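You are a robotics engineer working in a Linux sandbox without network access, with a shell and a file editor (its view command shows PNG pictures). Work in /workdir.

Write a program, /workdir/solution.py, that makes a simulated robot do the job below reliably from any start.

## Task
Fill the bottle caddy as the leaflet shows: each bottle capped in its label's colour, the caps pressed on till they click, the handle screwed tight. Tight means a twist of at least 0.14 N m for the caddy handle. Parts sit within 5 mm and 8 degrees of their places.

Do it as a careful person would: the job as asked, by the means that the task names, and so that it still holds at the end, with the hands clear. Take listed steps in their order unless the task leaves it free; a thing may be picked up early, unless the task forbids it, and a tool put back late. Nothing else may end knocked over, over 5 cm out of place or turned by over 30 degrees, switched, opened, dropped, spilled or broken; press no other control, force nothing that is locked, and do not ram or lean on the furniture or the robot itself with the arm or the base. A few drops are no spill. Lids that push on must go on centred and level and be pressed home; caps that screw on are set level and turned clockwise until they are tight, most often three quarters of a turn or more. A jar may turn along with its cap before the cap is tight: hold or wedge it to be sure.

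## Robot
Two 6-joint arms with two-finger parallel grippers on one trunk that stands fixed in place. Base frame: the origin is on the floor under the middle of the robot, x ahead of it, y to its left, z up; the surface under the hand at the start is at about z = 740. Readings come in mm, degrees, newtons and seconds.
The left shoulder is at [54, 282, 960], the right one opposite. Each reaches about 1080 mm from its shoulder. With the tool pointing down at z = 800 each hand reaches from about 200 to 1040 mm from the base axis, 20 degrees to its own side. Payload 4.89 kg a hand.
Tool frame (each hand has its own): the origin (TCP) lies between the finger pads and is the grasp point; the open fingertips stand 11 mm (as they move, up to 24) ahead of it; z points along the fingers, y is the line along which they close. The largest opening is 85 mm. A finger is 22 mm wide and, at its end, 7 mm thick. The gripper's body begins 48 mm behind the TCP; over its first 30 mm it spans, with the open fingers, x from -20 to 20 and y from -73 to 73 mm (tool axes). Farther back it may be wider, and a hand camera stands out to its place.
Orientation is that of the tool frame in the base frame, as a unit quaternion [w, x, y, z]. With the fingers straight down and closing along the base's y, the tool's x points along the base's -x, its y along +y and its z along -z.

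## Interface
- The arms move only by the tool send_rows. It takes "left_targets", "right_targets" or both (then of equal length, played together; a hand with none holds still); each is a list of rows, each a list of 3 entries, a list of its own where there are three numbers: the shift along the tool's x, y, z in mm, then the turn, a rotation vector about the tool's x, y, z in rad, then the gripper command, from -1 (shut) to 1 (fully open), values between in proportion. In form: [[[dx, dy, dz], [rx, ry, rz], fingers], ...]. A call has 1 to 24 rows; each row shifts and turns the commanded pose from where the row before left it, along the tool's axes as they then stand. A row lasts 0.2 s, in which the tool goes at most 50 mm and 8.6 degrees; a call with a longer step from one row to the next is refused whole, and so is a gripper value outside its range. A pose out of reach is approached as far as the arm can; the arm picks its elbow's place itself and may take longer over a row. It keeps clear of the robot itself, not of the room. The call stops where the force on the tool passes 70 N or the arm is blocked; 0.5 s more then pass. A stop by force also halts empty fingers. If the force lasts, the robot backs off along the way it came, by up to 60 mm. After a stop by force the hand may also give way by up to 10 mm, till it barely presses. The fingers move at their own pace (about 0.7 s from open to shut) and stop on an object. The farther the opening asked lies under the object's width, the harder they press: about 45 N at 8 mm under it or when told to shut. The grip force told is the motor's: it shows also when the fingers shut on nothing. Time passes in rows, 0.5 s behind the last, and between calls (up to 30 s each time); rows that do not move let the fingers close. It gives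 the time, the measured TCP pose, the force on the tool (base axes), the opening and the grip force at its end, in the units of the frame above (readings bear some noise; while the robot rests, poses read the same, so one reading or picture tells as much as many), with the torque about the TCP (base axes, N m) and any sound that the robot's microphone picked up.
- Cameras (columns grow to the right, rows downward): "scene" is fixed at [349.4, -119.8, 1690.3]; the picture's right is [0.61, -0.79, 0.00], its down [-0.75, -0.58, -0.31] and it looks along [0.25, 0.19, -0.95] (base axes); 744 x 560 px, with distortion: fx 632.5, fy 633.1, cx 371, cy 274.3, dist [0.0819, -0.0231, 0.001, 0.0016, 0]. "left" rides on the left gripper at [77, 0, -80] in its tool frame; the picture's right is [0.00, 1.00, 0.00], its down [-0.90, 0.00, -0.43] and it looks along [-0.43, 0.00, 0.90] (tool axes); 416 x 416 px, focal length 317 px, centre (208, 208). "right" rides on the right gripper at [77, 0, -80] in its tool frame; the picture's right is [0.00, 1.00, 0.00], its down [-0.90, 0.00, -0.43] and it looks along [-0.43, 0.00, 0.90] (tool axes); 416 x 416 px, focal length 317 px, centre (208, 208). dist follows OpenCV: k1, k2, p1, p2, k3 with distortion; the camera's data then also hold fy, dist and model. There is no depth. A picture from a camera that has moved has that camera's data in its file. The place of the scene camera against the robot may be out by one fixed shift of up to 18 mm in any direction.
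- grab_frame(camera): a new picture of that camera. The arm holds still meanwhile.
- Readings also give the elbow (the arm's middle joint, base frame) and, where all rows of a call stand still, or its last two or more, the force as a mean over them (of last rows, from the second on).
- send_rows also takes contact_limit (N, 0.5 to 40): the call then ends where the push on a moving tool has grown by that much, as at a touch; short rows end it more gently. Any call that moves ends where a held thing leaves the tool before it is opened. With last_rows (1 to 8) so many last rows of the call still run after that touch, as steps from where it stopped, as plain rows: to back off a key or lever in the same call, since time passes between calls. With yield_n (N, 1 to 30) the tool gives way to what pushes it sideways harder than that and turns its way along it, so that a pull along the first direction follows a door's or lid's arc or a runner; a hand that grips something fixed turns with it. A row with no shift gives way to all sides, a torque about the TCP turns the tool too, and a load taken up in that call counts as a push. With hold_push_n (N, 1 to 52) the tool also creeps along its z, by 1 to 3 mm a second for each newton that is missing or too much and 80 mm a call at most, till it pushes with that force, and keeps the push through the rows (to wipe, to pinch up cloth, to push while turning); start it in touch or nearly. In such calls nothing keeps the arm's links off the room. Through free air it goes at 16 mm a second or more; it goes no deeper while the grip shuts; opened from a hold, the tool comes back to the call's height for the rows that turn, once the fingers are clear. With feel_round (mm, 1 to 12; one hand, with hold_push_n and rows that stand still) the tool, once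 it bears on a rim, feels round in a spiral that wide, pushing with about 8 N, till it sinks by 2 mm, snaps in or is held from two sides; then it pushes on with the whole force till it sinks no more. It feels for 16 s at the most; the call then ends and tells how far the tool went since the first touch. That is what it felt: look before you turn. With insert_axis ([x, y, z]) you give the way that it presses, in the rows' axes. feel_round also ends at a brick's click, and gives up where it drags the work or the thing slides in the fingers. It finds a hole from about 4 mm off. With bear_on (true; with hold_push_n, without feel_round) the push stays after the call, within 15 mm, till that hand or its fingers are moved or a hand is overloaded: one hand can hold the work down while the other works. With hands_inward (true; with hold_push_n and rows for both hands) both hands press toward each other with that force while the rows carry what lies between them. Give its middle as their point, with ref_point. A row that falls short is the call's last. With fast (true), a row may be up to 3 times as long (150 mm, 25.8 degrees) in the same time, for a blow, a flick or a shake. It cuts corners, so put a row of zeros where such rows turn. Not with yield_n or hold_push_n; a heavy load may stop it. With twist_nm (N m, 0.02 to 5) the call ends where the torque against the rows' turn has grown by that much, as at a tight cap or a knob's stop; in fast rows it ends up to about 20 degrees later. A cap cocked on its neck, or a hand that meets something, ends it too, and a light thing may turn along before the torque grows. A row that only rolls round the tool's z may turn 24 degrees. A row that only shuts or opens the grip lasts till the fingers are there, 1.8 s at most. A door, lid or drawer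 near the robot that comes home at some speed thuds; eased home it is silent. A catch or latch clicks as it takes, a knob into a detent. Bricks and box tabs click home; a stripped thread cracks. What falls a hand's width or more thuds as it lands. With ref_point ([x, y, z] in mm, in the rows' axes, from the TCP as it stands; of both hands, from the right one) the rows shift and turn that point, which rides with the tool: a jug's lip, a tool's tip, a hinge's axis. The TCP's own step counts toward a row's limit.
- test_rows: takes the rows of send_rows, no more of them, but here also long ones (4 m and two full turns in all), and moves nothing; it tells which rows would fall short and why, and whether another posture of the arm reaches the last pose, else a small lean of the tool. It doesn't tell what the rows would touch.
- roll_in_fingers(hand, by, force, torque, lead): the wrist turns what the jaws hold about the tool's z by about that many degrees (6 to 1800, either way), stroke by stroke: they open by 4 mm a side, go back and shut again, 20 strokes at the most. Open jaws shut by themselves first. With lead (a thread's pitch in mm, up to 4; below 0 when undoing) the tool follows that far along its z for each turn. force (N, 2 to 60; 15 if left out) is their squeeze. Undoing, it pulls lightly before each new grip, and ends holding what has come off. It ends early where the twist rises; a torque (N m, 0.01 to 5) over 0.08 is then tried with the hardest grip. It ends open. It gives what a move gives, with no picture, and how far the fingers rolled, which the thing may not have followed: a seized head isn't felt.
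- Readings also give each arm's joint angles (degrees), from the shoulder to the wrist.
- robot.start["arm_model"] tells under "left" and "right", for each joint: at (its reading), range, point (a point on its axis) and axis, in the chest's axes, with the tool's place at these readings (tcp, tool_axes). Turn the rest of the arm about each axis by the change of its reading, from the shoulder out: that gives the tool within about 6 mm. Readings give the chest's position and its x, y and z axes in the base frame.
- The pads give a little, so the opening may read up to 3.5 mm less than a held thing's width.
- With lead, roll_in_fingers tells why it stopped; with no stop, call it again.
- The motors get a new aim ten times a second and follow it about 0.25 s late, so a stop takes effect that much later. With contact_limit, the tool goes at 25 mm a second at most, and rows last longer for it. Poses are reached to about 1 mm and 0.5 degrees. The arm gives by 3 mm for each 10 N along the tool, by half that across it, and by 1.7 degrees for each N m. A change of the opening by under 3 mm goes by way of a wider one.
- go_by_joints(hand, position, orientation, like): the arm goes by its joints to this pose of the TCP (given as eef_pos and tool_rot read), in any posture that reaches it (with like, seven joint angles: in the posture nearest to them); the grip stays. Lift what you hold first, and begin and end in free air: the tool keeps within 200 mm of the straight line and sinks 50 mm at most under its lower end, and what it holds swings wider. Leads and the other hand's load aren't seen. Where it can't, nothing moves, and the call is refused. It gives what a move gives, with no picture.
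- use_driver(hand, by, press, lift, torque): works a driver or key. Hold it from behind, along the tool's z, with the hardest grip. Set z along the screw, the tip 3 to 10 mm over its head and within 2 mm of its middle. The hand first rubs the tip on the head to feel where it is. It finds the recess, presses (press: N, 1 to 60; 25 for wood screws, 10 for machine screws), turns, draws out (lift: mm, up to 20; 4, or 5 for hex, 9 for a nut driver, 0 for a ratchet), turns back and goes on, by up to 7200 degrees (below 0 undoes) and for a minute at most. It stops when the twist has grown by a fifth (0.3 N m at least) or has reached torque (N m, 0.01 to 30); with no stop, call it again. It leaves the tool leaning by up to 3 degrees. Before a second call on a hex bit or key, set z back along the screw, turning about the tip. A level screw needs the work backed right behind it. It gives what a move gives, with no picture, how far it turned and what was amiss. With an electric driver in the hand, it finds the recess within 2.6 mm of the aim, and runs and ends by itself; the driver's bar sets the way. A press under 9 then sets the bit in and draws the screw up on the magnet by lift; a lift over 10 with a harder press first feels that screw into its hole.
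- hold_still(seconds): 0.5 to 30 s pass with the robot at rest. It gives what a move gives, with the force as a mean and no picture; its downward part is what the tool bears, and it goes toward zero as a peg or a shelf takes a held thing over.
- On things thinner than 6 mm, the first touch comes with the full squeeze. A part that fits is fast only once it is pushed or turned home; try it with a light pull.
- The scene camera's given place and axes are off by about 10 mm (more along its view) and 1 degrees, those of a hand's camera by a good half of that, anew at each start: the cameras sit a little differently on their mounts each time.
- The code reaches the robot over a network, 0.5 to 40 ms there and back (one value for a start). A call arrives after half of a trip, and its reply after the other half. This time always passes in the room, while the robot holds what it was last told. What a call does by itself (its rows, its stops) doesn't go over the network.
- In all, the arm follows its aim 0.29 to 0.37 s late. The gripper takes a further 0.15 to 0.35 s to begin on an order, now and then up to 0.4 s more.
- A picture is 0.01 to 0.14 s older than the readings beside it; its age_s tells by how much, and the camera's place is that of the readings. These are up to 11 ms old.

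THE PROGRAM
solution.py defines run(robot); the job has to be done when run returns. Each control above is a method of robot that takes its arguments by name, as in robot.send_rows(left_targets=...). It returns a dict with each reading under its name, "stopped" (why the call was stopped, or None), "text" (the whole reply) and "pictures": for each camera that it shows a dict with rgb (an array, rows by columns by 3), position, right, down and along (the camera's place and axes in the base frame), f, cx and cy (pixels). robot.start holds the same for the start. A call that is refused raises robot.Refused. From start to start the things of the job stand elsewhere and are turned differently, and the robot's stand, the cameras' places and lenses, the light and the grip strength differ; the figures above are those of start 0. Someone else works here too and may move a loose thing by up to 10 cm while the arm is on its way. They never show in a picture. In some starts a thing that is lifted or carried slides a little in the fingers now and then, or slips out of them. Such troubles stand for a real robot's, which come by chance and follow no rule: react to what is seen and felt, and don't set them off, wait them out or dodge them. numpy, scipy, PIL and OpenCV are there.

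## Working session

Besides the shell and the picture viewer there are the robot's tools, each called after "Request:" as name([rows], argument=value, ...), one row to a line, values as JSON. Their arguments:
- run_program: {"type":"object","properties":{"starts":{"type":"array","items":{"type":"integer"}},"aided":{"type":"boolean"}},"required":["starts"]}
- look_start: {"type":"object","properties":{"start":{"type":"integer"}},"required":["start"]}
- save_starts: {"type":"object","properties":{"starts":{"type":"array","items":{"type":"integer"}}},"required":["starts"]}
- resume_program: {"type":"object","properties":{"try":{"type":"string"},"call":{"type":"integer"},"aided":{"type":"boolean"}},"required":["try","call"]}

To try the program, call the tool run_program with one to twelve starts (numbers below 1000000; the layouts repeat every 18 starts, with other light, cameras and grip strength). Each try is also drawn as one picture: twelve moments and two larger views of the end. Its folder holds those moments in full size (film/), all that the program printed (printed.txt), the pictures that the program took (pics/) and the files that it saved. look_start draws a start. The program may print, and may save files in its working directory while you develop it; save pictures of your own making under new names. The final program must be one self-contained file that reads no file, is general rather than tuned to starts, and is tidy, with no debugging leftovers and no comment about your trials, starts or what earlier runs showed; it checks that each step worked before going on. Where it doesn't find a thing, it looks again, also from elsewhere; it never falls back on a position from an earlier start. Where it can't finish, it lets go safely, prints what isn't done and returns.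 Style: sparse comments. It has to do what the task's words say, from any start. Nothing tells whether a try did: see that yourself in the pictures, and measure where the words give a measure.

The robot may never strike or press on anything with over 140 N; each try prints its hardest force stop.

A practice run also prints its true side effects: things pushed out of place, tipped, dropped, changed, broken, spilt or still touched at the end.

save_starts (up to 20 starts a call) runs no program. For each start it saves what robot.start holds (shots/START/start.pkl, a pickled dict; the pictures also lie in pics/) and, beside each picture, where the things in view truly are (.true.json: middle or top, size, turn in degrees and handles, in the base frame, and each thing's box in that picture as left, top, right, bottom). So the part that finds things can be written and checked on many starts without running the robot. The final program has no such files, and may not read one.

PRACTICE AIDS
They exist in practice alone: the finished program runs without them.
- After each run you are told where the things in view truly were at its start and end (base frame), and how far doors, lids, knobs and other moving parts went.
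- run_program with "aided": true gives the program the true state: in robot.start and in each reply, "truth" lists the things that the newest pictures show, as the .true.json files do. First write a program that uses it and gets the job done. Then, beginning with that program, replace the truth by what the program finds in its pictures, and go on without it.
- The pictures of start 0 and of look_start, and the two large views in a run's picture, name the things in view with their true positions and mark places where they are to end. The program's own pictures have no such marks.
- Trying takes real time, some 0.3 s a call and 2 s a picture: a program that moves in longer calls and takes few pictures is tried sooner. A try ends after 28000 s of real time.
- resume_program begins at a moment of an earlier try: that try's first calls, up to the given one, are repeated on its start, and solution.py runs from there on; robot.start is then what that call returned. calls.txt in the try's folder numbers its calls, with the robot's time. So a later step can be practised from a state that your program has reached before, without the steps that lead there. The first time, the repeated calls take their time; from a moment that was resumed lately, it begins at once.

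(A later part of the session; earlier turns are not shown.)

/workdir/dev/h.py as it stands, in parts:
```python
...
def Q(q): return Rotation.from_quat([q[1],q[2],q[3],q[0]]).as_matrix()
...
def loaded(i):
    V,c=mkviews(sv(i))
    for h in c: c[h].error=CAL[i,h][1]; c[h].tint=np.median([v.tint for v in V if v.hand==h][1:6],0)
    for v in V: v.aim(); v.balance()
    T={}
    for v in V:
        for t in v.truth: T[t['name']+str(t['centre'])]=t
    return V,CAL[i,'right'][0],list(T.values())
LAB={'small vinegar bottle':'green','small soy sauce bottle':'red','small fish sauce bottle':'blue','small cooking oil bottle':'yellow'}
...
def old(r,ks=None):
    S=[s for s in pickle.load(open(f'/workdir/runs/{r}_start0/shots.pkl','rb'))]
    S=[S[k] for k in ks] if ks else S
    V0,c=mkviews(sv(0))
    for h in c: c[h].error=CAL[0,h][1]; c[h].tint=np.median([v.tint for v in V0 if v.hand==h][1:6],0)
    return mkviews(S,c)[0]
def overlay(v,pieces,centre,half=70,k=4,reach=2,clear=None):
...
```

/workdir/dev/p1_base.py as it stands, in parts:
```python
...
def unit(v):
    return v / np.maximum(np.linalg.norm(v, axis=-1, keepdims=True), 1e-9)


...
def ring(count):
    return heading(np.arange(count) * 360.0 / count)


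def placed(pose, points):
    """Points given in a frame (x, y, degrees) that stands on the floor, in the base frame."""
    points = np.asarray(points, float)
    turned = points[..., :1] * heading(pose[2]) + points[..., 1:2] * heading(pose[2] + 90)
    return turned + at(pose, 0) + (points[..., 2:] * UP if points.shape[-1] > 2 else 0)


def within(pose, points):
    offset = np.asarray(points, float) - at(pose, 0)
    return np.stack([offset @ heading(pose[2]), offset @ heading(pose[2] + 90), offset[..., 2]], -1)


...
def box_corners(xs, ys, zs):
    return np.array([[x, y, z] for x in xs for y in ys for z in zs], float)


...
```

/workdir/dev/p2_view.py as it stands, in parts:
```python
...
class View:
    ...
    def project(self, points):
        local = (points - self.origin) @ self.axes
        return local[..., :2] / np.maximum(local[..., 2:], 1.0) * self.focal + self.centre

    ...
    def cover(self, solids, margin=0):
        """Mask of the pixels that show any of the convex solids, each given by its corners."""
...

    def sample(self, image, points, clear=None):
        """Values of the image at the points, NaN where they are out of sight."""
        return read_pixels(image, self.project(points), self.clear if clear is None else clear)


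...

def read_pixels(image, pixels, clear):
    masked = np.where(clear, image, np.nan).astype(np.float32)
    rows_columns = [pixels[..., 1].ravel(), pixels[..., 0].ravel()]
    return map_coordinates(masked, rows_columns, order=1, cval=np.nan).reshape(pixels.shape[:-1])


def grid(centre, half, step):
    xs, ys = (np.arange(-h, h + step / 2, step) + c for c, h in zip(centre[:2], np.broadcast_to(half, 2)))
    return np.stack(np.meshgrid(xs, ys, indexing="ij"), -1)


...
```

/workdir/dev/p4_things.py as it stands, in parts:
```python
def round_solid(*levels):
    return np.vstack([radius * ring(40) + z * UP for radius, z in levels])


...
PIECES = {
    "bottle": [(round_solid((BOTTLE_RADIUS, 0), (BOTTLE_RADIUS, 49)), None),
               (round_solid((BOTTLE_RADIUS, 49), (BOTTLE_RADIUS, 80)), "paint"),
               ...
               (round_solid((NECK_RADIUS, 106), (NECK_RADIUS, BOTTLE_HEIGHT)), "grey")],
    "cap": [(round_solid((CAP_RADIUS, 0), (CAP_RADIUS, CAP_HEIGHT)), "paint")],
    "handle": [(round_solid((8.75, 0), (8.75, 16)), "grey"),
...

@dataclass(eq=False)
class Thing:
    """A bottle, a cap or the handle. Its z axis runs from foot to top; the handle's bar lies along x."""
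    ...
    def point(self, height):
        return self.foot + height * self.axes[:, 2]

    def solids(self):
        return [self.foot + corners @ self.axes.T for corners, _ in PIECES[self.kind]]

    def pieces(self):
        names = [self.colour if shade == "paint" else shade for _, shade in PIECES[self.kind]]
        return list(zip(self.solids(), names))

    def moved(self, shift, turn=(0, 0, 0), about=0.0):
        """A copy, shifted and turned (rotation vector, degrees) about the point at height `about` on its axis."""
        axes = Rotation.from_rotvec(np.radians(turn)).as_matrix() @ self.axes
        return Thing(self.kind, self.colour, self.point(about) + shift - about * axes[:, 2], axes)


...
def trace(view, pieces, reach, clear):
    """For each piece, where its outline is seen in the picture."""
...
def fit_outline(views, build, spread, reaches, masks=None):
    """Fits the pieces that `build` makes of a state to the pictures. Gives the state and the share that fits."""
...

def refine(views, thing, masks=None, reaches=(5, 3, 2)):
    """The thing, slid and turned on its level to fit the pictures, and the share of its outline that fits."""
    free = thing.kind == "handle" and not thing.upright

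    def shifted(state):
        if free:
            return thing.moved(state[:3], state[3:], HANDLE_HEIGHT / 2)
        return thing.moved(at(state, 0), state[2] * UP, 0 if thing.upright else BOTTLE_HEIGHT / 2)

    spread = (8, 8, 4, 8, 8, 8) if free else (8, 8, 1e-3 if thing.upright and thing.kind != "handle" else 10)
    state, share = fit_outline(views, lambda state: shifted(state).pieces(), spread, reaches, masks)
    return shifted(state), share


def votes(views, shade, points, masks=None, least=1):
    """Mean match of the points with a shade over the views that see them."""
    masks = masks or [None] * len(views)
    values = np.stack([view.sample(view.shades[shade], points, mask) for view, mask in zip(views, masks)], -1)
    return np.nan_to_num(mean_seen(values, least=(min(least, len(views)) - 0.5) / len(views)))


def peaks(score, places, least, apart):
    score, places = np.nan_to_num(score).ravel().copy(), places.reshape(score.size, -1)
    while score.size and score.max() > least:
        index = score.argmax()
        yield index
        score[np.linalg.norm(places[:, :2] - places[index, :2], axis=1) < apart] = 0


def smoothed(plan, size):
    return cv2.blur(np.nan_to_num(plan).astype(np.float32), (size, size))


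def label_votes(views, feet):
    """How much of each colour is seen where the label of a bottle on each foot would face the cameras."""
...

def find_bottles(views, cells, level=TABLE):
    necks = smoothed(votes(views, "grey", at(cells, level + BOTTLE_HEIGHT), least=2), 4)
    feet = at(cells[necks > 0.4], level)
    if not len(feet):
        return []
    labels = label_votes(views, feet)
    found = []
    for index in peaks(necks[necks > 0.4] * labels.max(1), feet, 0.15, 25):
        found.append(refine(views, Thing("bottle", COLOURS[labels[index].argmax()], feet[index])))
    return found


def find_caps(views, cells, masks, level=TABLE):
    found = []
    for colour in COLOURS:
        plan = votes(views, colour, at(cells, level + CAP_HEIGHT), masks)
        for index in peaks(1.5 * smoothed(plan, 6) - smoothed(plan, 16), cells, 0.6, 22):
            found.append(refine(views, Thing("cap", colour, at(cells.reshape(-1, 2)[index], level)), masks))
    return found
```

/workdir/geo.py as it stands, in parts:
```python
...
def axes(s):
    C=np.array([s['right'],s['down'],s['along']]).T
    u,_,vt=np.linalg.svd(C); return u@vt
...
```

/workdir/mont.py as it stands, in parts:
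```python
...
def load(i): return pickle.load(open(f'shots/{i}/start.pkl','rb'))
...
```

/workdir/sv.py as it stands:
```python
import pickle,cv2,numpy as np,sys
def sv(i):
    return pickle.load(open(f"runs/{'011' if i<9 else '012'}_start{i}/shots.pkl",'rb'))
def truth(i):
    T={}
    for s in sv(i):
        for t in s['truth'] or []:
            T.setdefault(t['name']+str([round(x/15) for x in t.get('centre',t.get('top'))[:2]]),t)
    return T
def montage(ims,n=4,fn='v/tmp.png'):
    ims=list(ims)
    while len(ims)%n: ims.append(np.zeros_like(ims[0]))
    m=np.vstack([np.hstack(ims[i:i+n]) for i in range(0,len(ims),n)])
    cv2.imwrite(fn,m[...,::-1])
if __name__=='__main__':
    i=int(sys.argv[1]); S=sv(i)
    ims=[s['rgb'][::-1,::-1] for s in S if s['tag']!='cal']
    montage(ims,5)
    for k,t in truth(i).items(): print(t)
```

View /workdir/v/a.png

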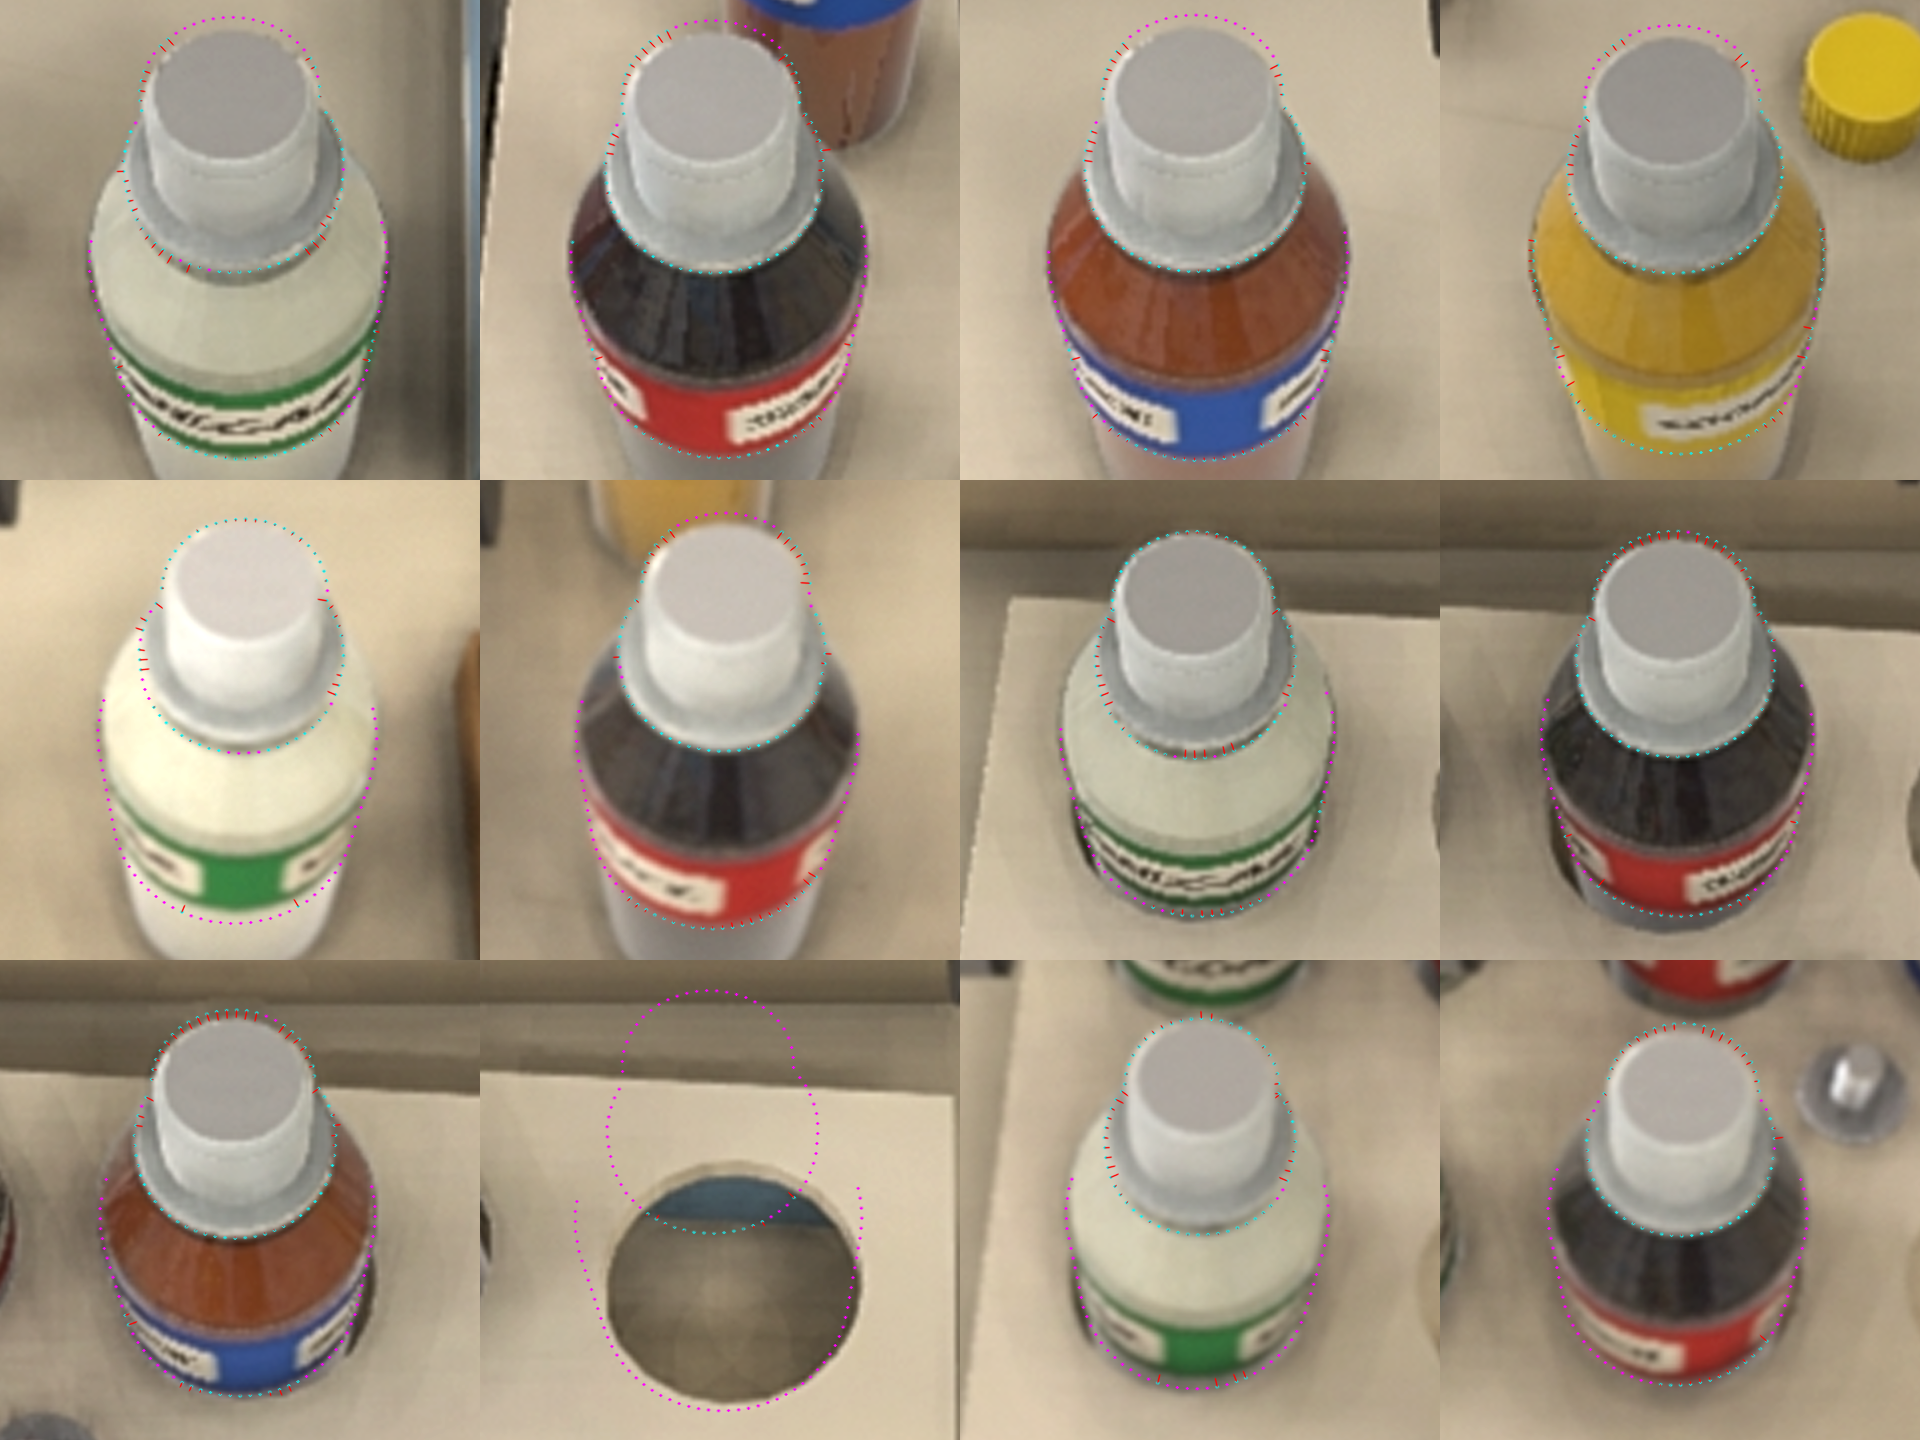

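```bash
cd /workdir; cat > dev/t9.py <<'E'
from h import *
V0,cad,T=loaded(0)
B=[Thing('bottle',LAB[t['name']],at(t['centre'],740)) for t in T if t['name'] in LAB]
V6=old('006'); V7=old('007')
jobs=[]
for b in B:
    if b.colour=='green': continue
    vs=[v for v in V0+[V6[k] for k in range(0,32,4)] if np.linalg.norm(v.origin-b.point(100))<330 and np.isfinite(v.sample(v.light,b.point(100)[None]))[0] and (v in V0 or np.linalg.norm(v.tcp[:2]-b.foot[:2])<6)]
    jobs.append((b,vs))
for k,hole in enumerate(HOLES):
    b=Thing('bottle',COLOURS[k//2],at(placed(cad,hole),748))
    vs=[v for v in [V7[j] for j in (2,3,7,10,11,15)] if np.isfinite(v.sample(v.light,b.point(110)[None]))[0] and np.isfinite(v.sample(v.light,b.point(50)[None]))[0]]
    if k in(5,7) and vs: jobs.append((b,vs))
print([len(v) for b,v in jobs])
def pcs(b,d,xy):
    r0,z0,z1,cr,c0,c1,nr,tr,top=d
    f=b.foot+at(xy,0)
    return [(f+round_solid((r0,z0),(r0,z1)),b.colour),(f+round_solid((20,z1),(20,85),(10,101)),None),(f+round_solid((cr,c0),(cr,c1)),'grey'),(f+round_solid((nr,c1),(nr,top-1.5),(tr,top)),'grey')]
d0=np.array([21,49,80,13.5,103,106,10,9,122.]); x=np.r_[d0,np.zeros(2*len(jobs))]
for reach in(4,3,2,2):
    tr=[[trace(v,pcs(b,x[:9],x[9+2*j:11+2*j]),reach,v.clear) for v in vs] for j,(b,vs) in enumerate(jobs)]
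    def res(x):
        o=[]
        for j,(b,vs) in enumerate(jobs):
            P=pcs(b,x[:9],x[9+2*j:11+2*j])
            for v,f in zip(vs,tr[j]): o+=[((w@v.project(P[i][0])-e)*n).sum(1)[s] for i,w,n,e,s in f]
        return np.concatenate(o+[(x[:9]-d0)/2,[(x[8]-122)*30]])
    o=least_squares(res,x,loss='cauchy',f_scale=.5); x=o.x; print(x[:9],np.median(abs(o.fun)),x[9:])
E
python dev/t9.py; python - <<'E'
import sys; sys.path.insert(0,'/workdir/dev')
from h import *
S=pickle.load(open('/workdir/runs/005_start0/shots.pkl','rb'))
print([(k,s['cam'],s['tag']) for k,s in enumerate(S)][6:12])
ims=[cv2.resize(S[k]['rgb'][::-1,::-1],None,fx=2,fy=2,interpolation=cv2.INTER_CUBIC) for k in(8,9,23,24,25,26) if S[k]['cam']!='scene']
montage(ims[:4],2,'/workdir/v/a.png')
E
```

```text
[1, 2, 1, 2, 2, 2, 3]
[ 20.77  49.34  82.74  13.54 103.45 104.9    9.83   8.98 121.44] 0.3653280609431103 [-0.28  0.69 -0.73  0.05 -0.54 -0.25 -0.52  0.88  0.4  -0.5  -0.23  1.   -1.82  1.12]
[ 20.82  49.25  82.13  13.61 103.45 103.8    9.99   9.09 121.13] 0.3475589240579055 [-0.19  0.69 -0.64  0.07 -0.47 -0.24 -0.47  0.86  0.44 -0.56 -0.18  1.   -1.82  1.07]
[ 20.9   49.49  82.    13.62 103.47 103.65  10.     9.   121.22] 0.3004687710115138 [-0.2   0.71 -0.62  0.12 -0.46 -0.24 -0.44  0.89  0.48 -0.51 -0.19  1.02 -1.82  1.07]
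[ 20.88  49.38  82.12  13.63 103.45 103.65   9.99   9.03 121.17] 0.3075203234297107 [-0.19  0.7  -0.6   0.1  -0.44 -0.24 -0.42  0.89  0.49 -0.52 -0.16  1.01 -1.8   1.06]
[(6, 'left', ''), (7, 'left', ''), (8, 'right', ''), (9, 'right', ''), (10, 'right', ''), (11, 'left', '')]
```

View /workdir/v/a.png

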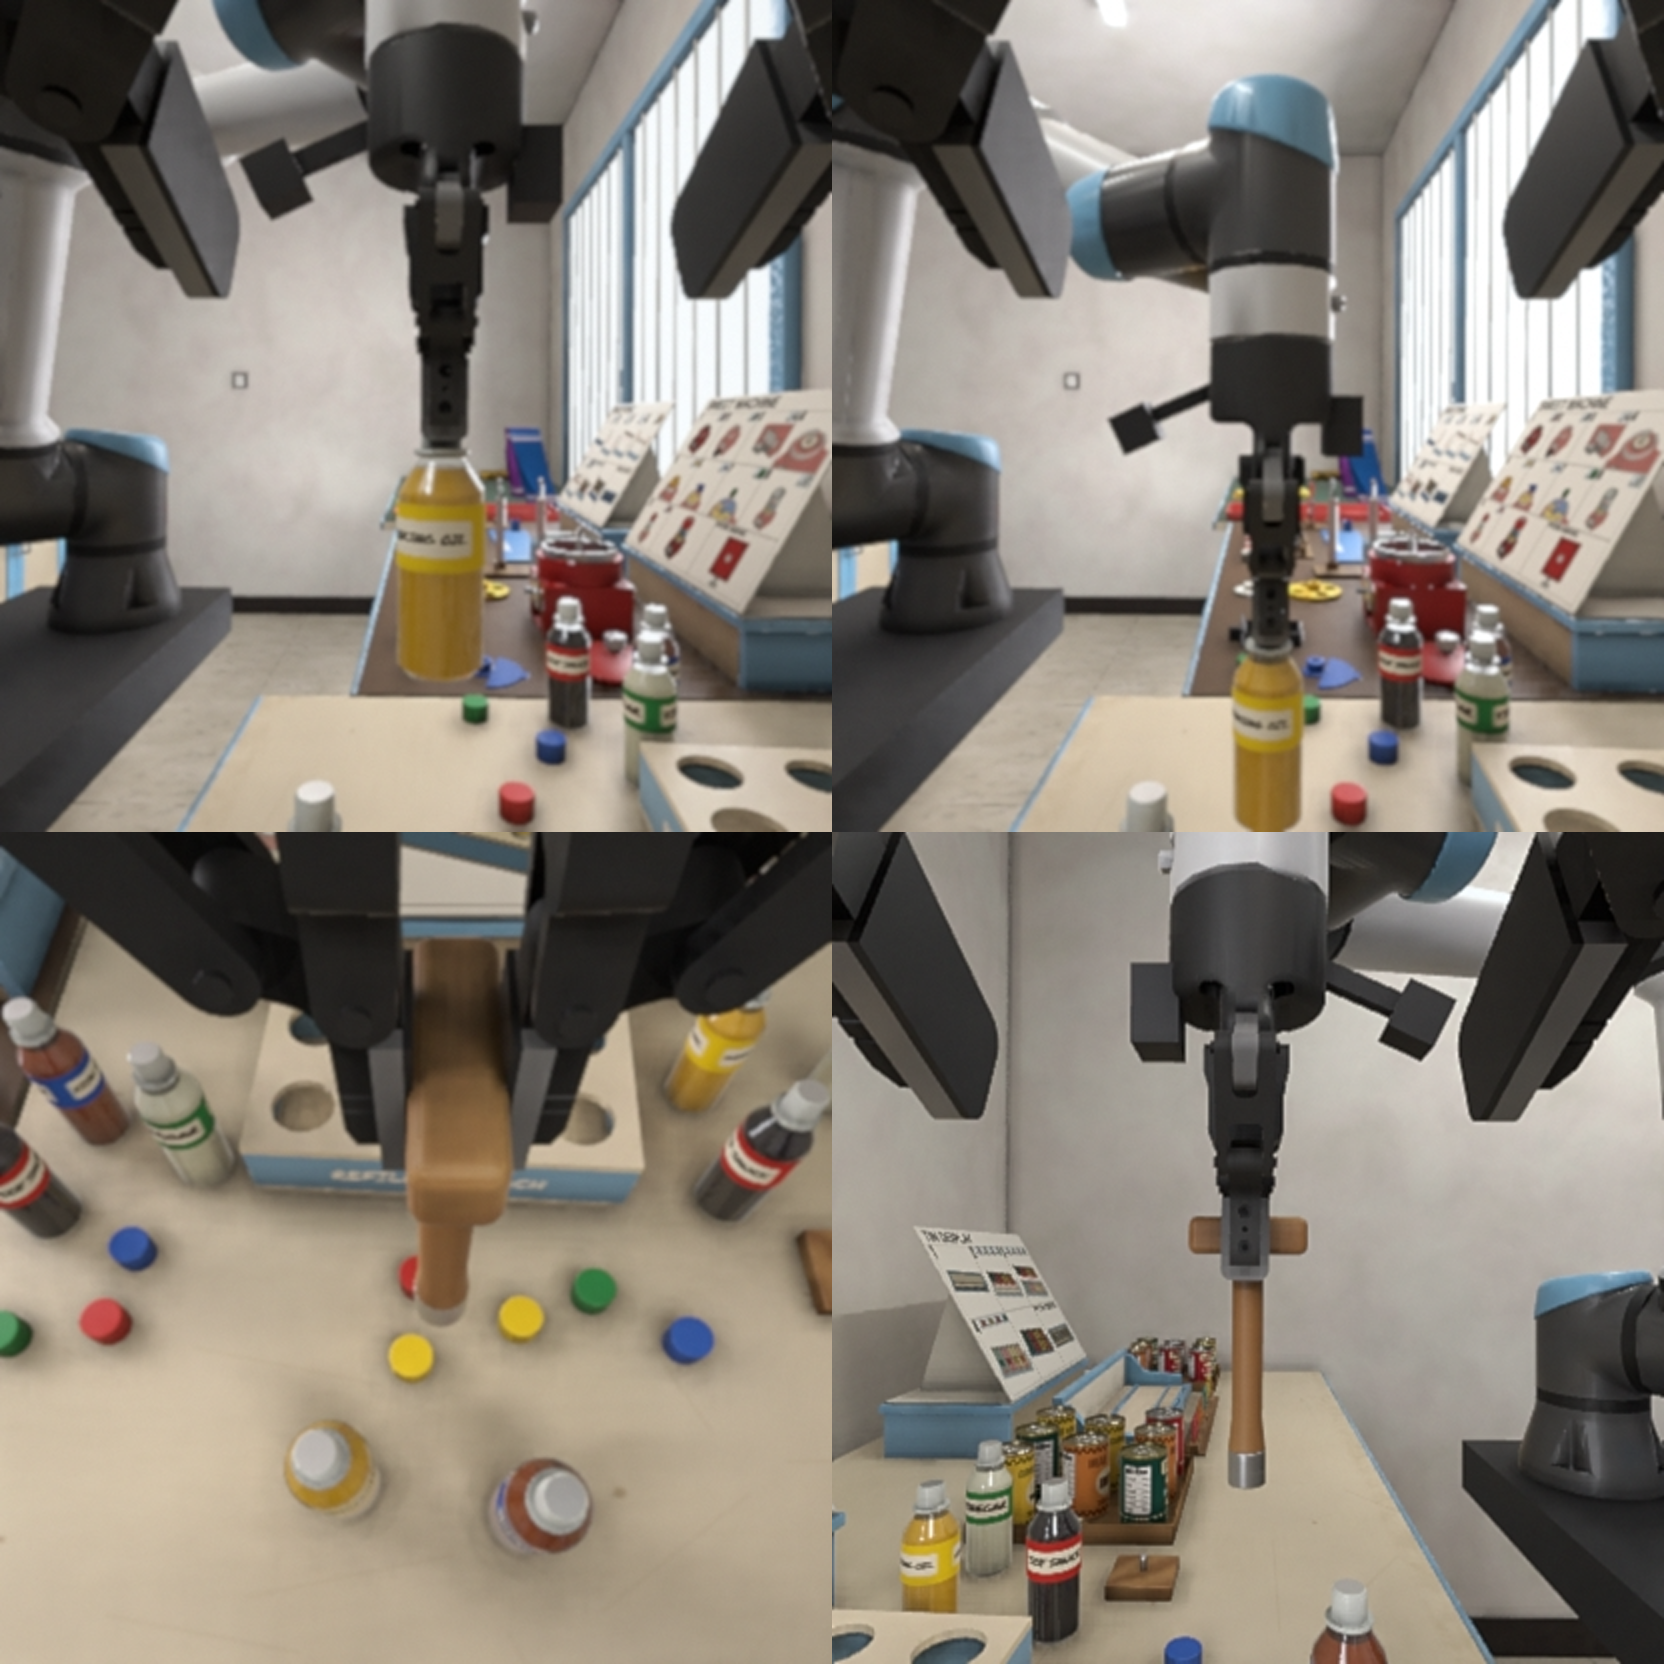

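```bash
cd /workdir; python - <<'E'
s=open('dev/p2_view.py').read()
a=s.index('def read_pixels'); b=s.index('def grid')
s=s[:a]+'''def read_pixels(image, pixels, clear):
    where = pixels.reshape(-1, 2).T[::-1]
    seen = map_coordinates(clear.view(np.uint8), where, order=0) > 0
    values = np.full(len(seen), np.nan, np.float32)
    values[seen] = map_coordinates(image, where[:, seen], order=1, mode="nearest")
    return values.reshape(pixels.shape[:-1])


'''+s[b:]
s=s.replace('''    def sample(self''','''    def sees(self, point, clear=None):
        return np.isfinite(self.sample(self.light, np.array([point]), clear)[0])

    def sample(self''')
open('dev/p2_view.py','w').write(s)
s=open('dev/p4_things.py').read()
a=s.index('    "bottle": [('); b=s.index('    "cap": [(')
s=s[:a]+'''    "bottle": [(round_solid((BOTTLE_RADIUS - 0.5, 0), (BOTTLE_RADIUS - 0.5, 49)), None),
               (round_solid((BOTTLE_RADIUS, 49.4), (BOTTLE_RADIUS, 80)), "paint"),
               (round_solid((BOTTLE_RADIUS, 80), (BOTTLE_RADIUS - 0.5, 85), (NECK_RADIUS, 101)), None),
               (round_solid((13.6, 103.5), (13.6, 104.5)), "grey"),
               (round_solid((NECK_RADIUS, 105), (NECK_RADIUS, 119.7), (9, 121.2)), "grey")],
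'''+s[b:]
a=s.index('def refine'); b=s.index('def votes')
s=s[:a]+'''def refine(views, thing, masks=None, reaches=(5, 3, 2)):
    """The thing moved to fit the pictures, and the share of its outline that fits."""
    middle = HEIGHTS[thing.kind] / 2
    pairs = [(view, view.clear if masks is None else masks[k]) for k, view in enumerate(views)]
    pairs = [(view, mask) for view, mask in pairs if any(view.sees(thing.point(z), mask) for z in (middle, 2 * middle))]
    if not pairs:
        return thing, 0.0
    views, masks = zip(*sorted(pairs, key=lambda pair: np.linalg.norm(pair[0].origin - thing.foot))[:8])
    loose = thing.kind == "handle" and len(views) > 2
    tipping = loose and not thing.upright
    freedom = np.array([8, 8, 4 * loose, 8 * tipping, 8 * tipping, 10 * (thing.kind == "handle" or not thing.upright)])

    def shifted(state):
        change = np.zeros(6)
        change[freedom > 0] = state
        return thing.moved(change[:3], change[3:], middle)

    state, share = fit_outline(views, lambda state: shifted(state).pieces(), freedom[freedom > 0], reaches, masks)
    return shifted(state), share


'''+s[b:]
a=s.index('def find_bottles')
s=s[:a]+'''def find_bottles(views, cells, level=TABLE):
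    plan = votes(views, "grey", at(cells, level + BOTTLE_HEIGHT))
    necks = 1.3 * smoothed(plan, 4) - smoothed(plan, 16)
    feet, necks = at(cells[necks > 0.3], level), necks[necks > 0.3]
    labels = label_votes(views, feet)
    found = []
    for index in peaks(necks * labels.max(1), feet, 0.08, 25):
        found.append(refine(views, Thing("bottle", COLOURS[labels[index].argmax()], feet[index])))
    return found


def find_caps(views, cells, masks, level=TABLE):
    around = smoothed(votes(views, "table", at(cells, level), masks), 24)
    found = []
    for colour in COLOURS:
        plan = votes(views, colour, at(cells, level + CAP_HEIGHT), masks)
        for index in peaks((1.5 * smoothed(plan, 6) - smoothed(plan, 16)) * (around > 0.15), cells, 0.6, 22):
            found.append(refine(views, Thing("cap", colour, at(cells.reshape(-1, 2)[index], level)), masks))
    return found


def leaning(direction, rise):
    """Axes of a thing that points to a compass direction and rises by so many degrees."""
    return Rotation.from_euler("ZX", [direction + 90, 90 - rise], degrees=True).as_matrix()


def best_matches(views, masks, kind, colour, middles, turns, marks, least):
    """The poses (a middle with a turn) in which most of the marks (shade, points, weight) fit, each refined."""
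    if not len(middles):
        return []
    feet = middles[:, None] - HEIGHTS[kind] / 2 * turns[:, :, 2]
    score = sum(weight * votes(views, shade, feet[:, :, None] + np.array(points) @ turns.transpose(0, 2, 1), masks).mean(-1)
                for shade, points, weight in marks)
    return [refine(views, Thing(kind, colour, feet[k, score[k].argmax()], turns[score[k].argmax()]), masks)
            for k in peaks(score.max(1), middles, least, 25)]


def find_handle(views, cells, masks):
    shaft = [[0, 0, z] for z in range(25, 110, 12)]
    bar = [[x, 0, HANDLE_HEIGHT - BAR_RADIUS] for x in (-23, -15, 15, 23)]
    beside = [[x, 0, z] for x in (-17, 17) for z in (30, 55, 80)]
    marks = [("wood", shaft, 0.55), ("wood", bar, 0.45), ("wood", beside, -0.3)]
    standing = Rotation.from_euler("z", np.arange(0, 180, 10)[:, None], degrees=True).as_matrix()
    stances = [(level + HANDLE_HEIGHT / 2, standing) for level in (TABLE, TABLE + 15)]
    for rise in (0, 8, 16, 24):
        stances.append((TABLE + BAR_RADIUS + HANDLE_HEIGHT / 2 * np.sin(np.radians(rise)),
                        np.array([leaning(direction, rise) for direction in range(0, 360, 6)])))
    found = []
    for height, turns in stances:
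        plan = votes(views, "wood", at(cells, height), masks)
        thin = smoothed(plan, 3) - 0.6 * smoothed(plan, 13)
        middles = at(cells.reshape(-1, 2)[list(peaks(thin, cells, 0.5, 5))], height)
        found += best_matches(views, masks, "handle", "", middles, turns, marks, 0.65)
    return found
'''
s=s.replace('''@dataclass(eq=False)''','''HEIGHTS = {"bottle": BOTTLE_HEIGHT, "cap": CAP_HEIGHT, "handle": HANDLE_HEIGHT}


@dataclass(eq=False)''').replace('}\n\n\nHEIGHTS','}\nHEIGHTS')
open('dev/p4_things.py','w').write(s)
E
cat > dev/p5_room.py <<'E'


# The leaflet's stand, in a frame under the middle of its front edge, with x leading away from the robot.
SLAB_TOP, SLAB_HALF, BOARD_FOOT, BOARD_SLOPE = 822.0, 215.0, np.array([7.0, 0.0, 826.0]), unit(np.array([165.0, 0.0, 256.0]))
STAND_PIECES = [(box_corners((10, 195), (-206, 206), (TABLE, 810)), None),
                (box_corners((0, 200), (-SLAB_HALF, SLAB_HALF), (810, SLAB_TOP)), "sky"),
                (np.array([[x, y, z] for x, z in ((5, 826), (172, 1084), (190, 826)) for y in (-211, 211)]), None)]


def find_stand(views, caddy):
    """Pose of the leaflet's stand, from the blue edge of its slab."""
    cells = grid(caddy + [170, 0, 0], (110, 500), 3)
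    plan = votes(views, "sky", at(cells, SLAB_TOP - 6)).astype(np.float32)
    edge = np.linspace(-1, 1, 30)[:, None] * [0, SLAB_HALF - 5]
    ends = [[x, side * (SLAB_HALF + y)] for side in (-1, 1) for x in (0, 3) for y in (6, 12)]
    best = (0.0, None)
    for angle in np.arange(-10, 10.1, 1):
        kernel = np.zeros((41, 161), np.float32)
        for points, weight in ((edge, 1.0), (edge - [12, 0], -0.5), (ends, -0.3)):
            rows, columns = (np.round(placed((0, 0, angle), points)[:, :2] / 3).astype(int) + [20, 80]).T
            np.add.at(kernel, (rows, columns), weight / len(points))
        score = cv2.filter2D(plan, -1, kernel, borderType=cv2.BORDER_CONSTANT)
        if score.max() > best[0]:
            best = (score.max(), np.array([*cells.reshape(-1, 2)[score.argmax()], angle]))
    if best[0] < 0.3:
        return None
    pose = best[1]

    def build(state):
        return [(placed(pose + state, corners), shade) for corners, shade in STAND_PIECES]

    return pose + fit_outline(views, build, (8, 8, 2), (6, 3, 2))[0]


def read_leaflet(views, stand):
    """The colour for each hole, from the leaflet's picture of the caddy from above; None if it is not clear."""
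    centres = 0.46 * HOLES + [61.7, -134.5]
    spots = centres[:, None, None] + grid((0, 0), 8, 2).reshape(-1, 1, 2) + 3 * ring(6)[:, :2]
    points = placed(stand, BOARD_FOOT + spots[..., :1] * BOARD_SLOPE + spots[..., 1:] * [0, 1, 0])
    match = np.stack([votes(views, colour, points).mean(-1) for colour in COLOURS], -1)
    match = match[:, match.max(2).sum(0).argmax()]
    return [COLOURS[k] for k in match.argmax(1)] if match.max(1).min() > 0.4 else None
E
cat > dev/t7.py <<'E'
from h import *
import time
out={}
for i in map(int,sys.argv[1:]):
    V,cad,T=loaded(i)
    cells=grid(cad-[60,0,0],(380,500),3)
    t=[time.time()]; st=find_stand(V,cad); lf=read_leaflet(V,st); t.append(time.time())
    B=find_bottles(V,cells); t.append(time.time())
    good=[b for b,q in B if q>.33]
    masks=[v.clear&~v.cover([s for b in good for s in b.solids()]+[placed(cad,box_corners((-76,76),(-134,134),(740,795)))],2) for v in V]
    H=find_handle(V,cells,None); t.append(time.time())
    C=find_caps(V,cells,masks); t.append(time.time())
    print(i,np.diff(t).round(0),'stand',st,within(st,at(cad,0))[:2].round(),''.join(c[0] for c in lf or '?'))
    for L,kind in((B,'b'),(C,'c')):
        o=[]
        for b,q in L:
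            tt=[t for t in T if (t['name']=='bottle cap' if kind=='c' else LAB.get(t['name'])==b.colour)]
            d=min((b.foot[:2]-t['centre'][:2] for t in tt),key=np.linalg.norm)
            if q>.2: o.append(f"{b.colour[0]}{q*100:.0f}"+((f"({np.linalg.norm(d):.1f})" if np.linalg.norm(d)>1.5 else '') if np.linalg.norm(d)<10 else f"[{b.foot[0]-cad[0]:.0f},{b.foot[1]-cad[1]:.0f}]"))
        print('  ',kind,' '.join(o),'|',len(L))
    for h_,q in sorted(H,key=lambda x:-x[1])[:2]: print('   h',round(q,2),h_.foot.round(1),h_.axes[:,2],len(H))
    pickle.dump((st,[(b.kind,b.colour,b.foot,b.axes,q) for b,q in B+C+H]),open(f'/workdir/dev/det{i}.pkl','wb'))
E
export OMP_NUM_THREADS=1 OPENBLAS_NUM_THREADS=1; (python dev/t7.py 0 1 2 3 4 5 6 7 8 > /tmp/a.txt & python dev/t7.py 9 10 11 12 13 14 15 16 17 > /tmp/b.txt; wait; cat /tmp/a.txt /tmp/b.txt)
```

```text
0 [ 1.  4. 26.  3.] stand [799.09 -33.89   0.06] [-119.   29.] ggrrbbyy
   b y61 y66 r29[284,507] b55 r60 r55 b51 g49 g29(1.8) | 18
   c g99 g97 r99 r96 r20[16,376] b96 b99 y88[-199,21] y83 y24[-45,-507] | 16
   h 0.48 [ 480.7 -282.8  737.5] [0. 0. 1.] 50
   h 0.47 [ 480.7 -282.8  737.6] [0. 0. 1.] 50
1 [ 1.  4. 30.  2.] stand [899.47 -23.46   0.08] [-153.    0.] ggrrbbyy
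   b y64 y66 g41 r61 b58 r59 b47 g34 | 13
   c g99 g97 r88 r99 r22[46,393] b97 b27[-120,395] b66 y81 y89[136,156] y24[58,-367] | 14
   h 0.66 [ 690.4 -290.8  738.7] [0. 0. 1.] 68
   h 0.66 [ 690.4 -290.8  738.7] [0. 0. 1.] 68
2 [ 1.  2. 18.  2.] stand [749.56 115.48   0.06] [-136.   16.] ggrrbbyy
   b y73 y61 r63 g47 g48 r60 b53 b58 r23[220,496] | 15
   c g99 g98 g23[-106,-374] r83 r94 b100 b98 b28[-135,382] y85[-150,2] y77 y23[45,-369] | 13
   h 0.71 [ 592.4 -142.3  739.2] [0. 0. 1.] 35
   h 0.71 [ 592.4 -142.3  739.2] [0. 0. 1.] 35
3 [ 1.  2. 23.  2.] stand [749.48  66.69   0.11] [-127.    8.] ggrrbbyy
   b r48 g50 y55 b62 y61 r54 g41 b51 | 12
   c g97 g93 g37[-113,-366] r96 r91 r20[24,396] b95 b98 b23[-143,390] y75 y71[-196,22] | 15
   h 0.69 [392.1   8.1 739.7] [0. 0. 1.] 43
   h 0.68 [392.2   8.1 739.7] [0. 0. 1.] 43
4 [ 1.  3. 28.  3.] stand [849.14  16.    -0.04] [-112.   -6.] ggrrbbyy
   b y76 y65 r55 r61 b55 b56 g32 r39[-144,-491] g37 | 12
   c g99 g98 g62[-253,444] r98 r87 r22[-23,410] b97 b96 b31[-156,412] b40[-173,438] y70 y82[-259,-11] y25[-53,-472] | 19
   h 0.67 [ 676.6 -260.9  739.2] [0. 0. 1.] 56
   h 0.64 [ 676.5 -260.9  739.2] [0. 0. 1.] 56
5 [ 1.  4. 20.  3.] stand [849.62 -84.67  -0.01] [-143.   12.] ggrrbbyy
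   b y66 b62 y64 r30[296,501] r61 r56 g49 g48 b51 | 17
   c g95 g99 r96 r96 r27[314,504] b97 b86 b26[-131,393] y79[-219,-119] y78 | 16
   h 0.74 [510.2 -43.7 738.5] [0. 0. 1.] 39
   h 0.74 [510.2 -43.7 738.5] [0. 0. 1.] 39
6 [ 1.  3. 17.  3.] stand [849.48  64.69  -0.1 ] [-108.   22.] ggrrbbyy
   b y75 g61 y71(1.9) r56 b61 r55 b53 r22[186,496] g40 y20[106,-285] r23[-169,-495] | 16
   c g92 g95 g70[-257,418] r96 r97 b92 b94 b24[-162,385] b37[-177,412] y82 y86[-107,222] y21[14,-371] | 17
   h 0.55 [ 524.2 -189.1  736. ] [0. 0. 1.] 38
   h 0.54 [ 524.2 -189.   736.2] [0. 0. 1.] 38
7 [ 1.  3. 18.  3.] stand [749.18 -25.    -0.04] [-140.   -9.] ggrrbbyy
   b y77 y69 r58 r63 b65 b63 g51 g44 r21(7.0) | 13
   c g97 g100 g23[-98,-355] r98 r96 r22[36,403] b94 b92 b36[-127,406] y81[-178,201] y77 | 14
   h 0.66 [ 429.  -305.8  740.1] [0. 0. 1.] 37
   h 0.66 [ 429.  -305.8  740.1] [0. 0. 1.] 37
8 [ 1.  2. 23.  3.] stand [898.96  24.76  -0.01] [-173.   -8.] ggrrbbyy
   b y69 r39[-93,-502] b64 y65 g43 b51 g33 r52 r42 | 14
   c g97 g94 r96 r95 r24[69,404] b98 b96 b26[-97,399] y84[-92,216] y75 y26[8,-478] y25[79,-349] | 15
   h 0.66 [ 587.9 -158.2  738.8] [0. 0. 1.] 46
   h 0.66 [ 587.9 -158.2  738.8] [0. 0. 1.] 46
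9 [ 1.  4. 30.  3.] stand [748.9   64.47  -0.05] [-130.   44.] ggrrbbyy
   b y66 y67 r62 r23[224,483] r55(1.5) r31[215,465] b54 g41 g45 b52 r27[280,484] | 19
   c g100 g99 g53[-235,395] r95 r26[238,500] r64(2.2) b97(1.7) b96 b28[-139,358] y74 y85[-84,174] y25[35,-399] | 16
   h 0.76 [ 483.1 -222.7  752. ] [-0.41 -0.91 -0.06] 53
   h 0.75 [ 482.9 -222.8  752.8] [-0.41 -0.91 -0.07] 53
10 [ 1.  4. 21.  2.] stand [749.41  66.17  -0.06] [-125.    4.] ggrrbbyy
   b y59 y61 r48 b58 g46 r58 g41 b45 | 15
   c g99 g94 r93 r91 r23[25,402] b94 b94 b24[-145,394] y72 y87 | 15
   h 0.74 [ 390.7 -150.7  735.9] [0. 0. 1.] 44
   h 0.73 [ 390.7 -150.7  735.9] [0. 0. 1.] 44
11 [ 1.  2. 21.  2.] stand [748.91 -24.48  -0.02] [-110.    3.] ggrrbbyy
   b y63 y66 r50 r58 g44 b48 g41 b49 | 14
   c g93 g88 r92 r93 r21[6,391] b96 b100 b31[-159,394] y85 y80 | 13
   h 0.79 [499.8 -69.7 739.2] [0. 0. 1.] 39
   h 0.74 [499.9 -69.7 739.1] [0. 0. 1.] 39
12 [ 1.  2. 26.  3.] stand [849.27 115.47   0.05] [-139.    5.] ggrrbbyy
   b y69 y66 r62 b58 r57 g56 g45 r28[-119,-501] b50 | 14
   c g95 g96 g29[-101,-363] r96 r96 r21[33,400] b100 b97 b25[-130,397] b22[-117,443] b40[-147,432] b23[-118,414] y73[-240,-12] y86 y29[49,-358] | 18
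   h 0.52 [ 624.1 -135.6  753.7] [0. 0. 1.] 44
   h 0.52 [ 624.2 -135.6  753.7] [0. 0. 1.] 44
13 [ 1.  5. 24.  2.] stand [849.11 -34.54  -0.08] [-136.   14.] ggrrbbyy
   b y58 y53 r49 r55 r29[290,498] g50 b50 b47 g42 | 19
   c g88 g98 r95 r86 r23[38,393] b99 b92 b39[-132,394] y69 y89[-152,257] | 14
   h 0.77 [ 534.  -113.7  739.2] [0. 0. 1.] 49
   h 0.77 [ 534.  -113.7  739.1] [0. 0. 1.] 49
14 [ 1.  4. 30.  2.] stand [899.11  25.25  -0.05] [-119.   -3.] ggrrbbyy
   b y72 y62 r55(1.5) r59 r31[-146,-500] b61 b57 g43 g42 | 15
   c g99 g97 r98 r93 b97 b97 b33[-149,400] y94 y93[-124,267] | 13
   h 0.61 [ 558.6 -239.3  738.4] [0. 0. 1.] 49
   h 0.6 [ 558.6 -239.3  738.6] [0. 0. 1.] 49
15 [ 1.  3. 24.  2.] stand [749.36 -24.31  -0.04] [-103.   -4.] ggrrbbyy
   b g45 y56 b57 g49 y65 r50 r47 b54 | 15
   c g94 g97 r98 r94 b98 b96 b27[-166,399] y87 y91[36,211] y21[11,-360] | 13
   h 0.63 [ 503.8 -278.3  753.4] [0. 0. 1.] 51
   h 0.63 [ 503.7 -278.3  753.5] [0. 0. 1.] 51
16 [ 0.  2. 36.  3.] stand [799.4   27.13   0.08] [-139.   -7.] ggrrbbyy
   b y64 y69 r57 b52 r49 g45 g41 b48 r24[-117,-497] | 15
   c g96 g99 r68 r100 r21[32,399] b96 b94 b23[-131,395] y78 y81[-115,-96] y20[46,-352] y22[-18,-482] | 15
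   h 0.54 [ 572.  -219.4  748.2] [ 0.48 -0.86  0.21] 69
   h 0.54 [ 571.9 -219.3  748.1] [ 0.48 -0.85  0.21] 69
17 [ 1.  4. 28.  3.] stand [748.95 -84.97  -0.12] [-150.    7.] ggrrbbyy
   b y64 y59 r59 r49 b61 b50 g30 g36 | 15
   c g94 g95 g24[-98,-356] r90 r94 r22[57,404] b99 b96 b23[-122,399] y75 y82[34,199] | 15
   h 0.78 [ 404.3 -116.8  738.2] [0. 0. 1.] 41
   h 0.78 [ 404.3 -116.8  738.2] [0. 0. 1.] 41
```

```bash
cd /workdir; cat > dev/t8.py <<'E'
from h import *
ims=[]
V=old('005'); 
for k in(24,25,26,27):
    v=V[k] if k<len(V) else None
    if v is not None: print(k,v.hand,v.tcp)
v=V[24]; S=pickle.load(open('/workdir/runs/005_start0/shots.pkl','rb')); r=S[24]['read']; p=np.array(r['right_eef_pos']); R=Q(r['right_tool_rot'])
t=Thing('handle','',p+R[:,2]*121,R@np.diag([1,-1,-1]))
st,q=fit_outline([v],lambda s:t.moved([s[0],0,s[1]],[0,s[2],0],100).pieces(),(8,8,8),(8,5,3,2)); t=t.moved([st[0],0,st[1]],[0,st[2],0],100); print(st,q)
ims.append(overlay(v,t.pieces(),t.point(63),80,4))
V=old('008')
for k in(0,1):
    t,q=refine([V[k]],Thing('handle','',np.array([480.3,-284,740]),Rotation.from_euler('z',13.5,degrees=True).as_matrix())); print(t.foot,q)
    ims.append(overlay(V[k],t.pieces(),t.point(90),106,3)[:640,:640]); ims[-1]=cv2.resize(ims[-1],(640,640))
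for i,ks in((9,(0,8,9)),(16,(7,8,9))):
    V,cad,T=loaded(i); D=pickle.load(open(f'/workdir/dev/det{i}.pkl','rb'))[1]
    d=max((d for d in D if d[0]=='handle'),key=lambda d:d[4]); t=Thing(*d[:4]); print(t.foot,t.axes)
    for k in ks: ims.append(overlay(V[k],t.pieces(),t.point(63),80,4))
montage(ims,3,'/workdir/v/a.png')
E
python dev/t8.py
```

```text
24 left [ 450.2  200.7 1082.3]
25 left [ 450.3  200.9 1082.3]
26 left [ 450.3  200.8 1082.3]
27 left [ 450.6  201.2 1082.2]
[-1.02 -0.69  0.07] 0.7453416149068323
[ 479.12 -283.81  740.  ] 0.23809523809523808
[ 478.66 -282.92  740.  ] 0.30952380952380953
[ 483.07 -222.71  752.03] [[ 0.91 -0.07 -0.41]
 [-0.41 -0.03 -0.91]
 [ 0.05  1.   -0.06]]
[ 572.01 -219.43  748.24] [[ 0.84 -0.27  0.48]
 [ 0.51  0.08 -0.86]
 [ 0.19  0.96  0.21]]
```

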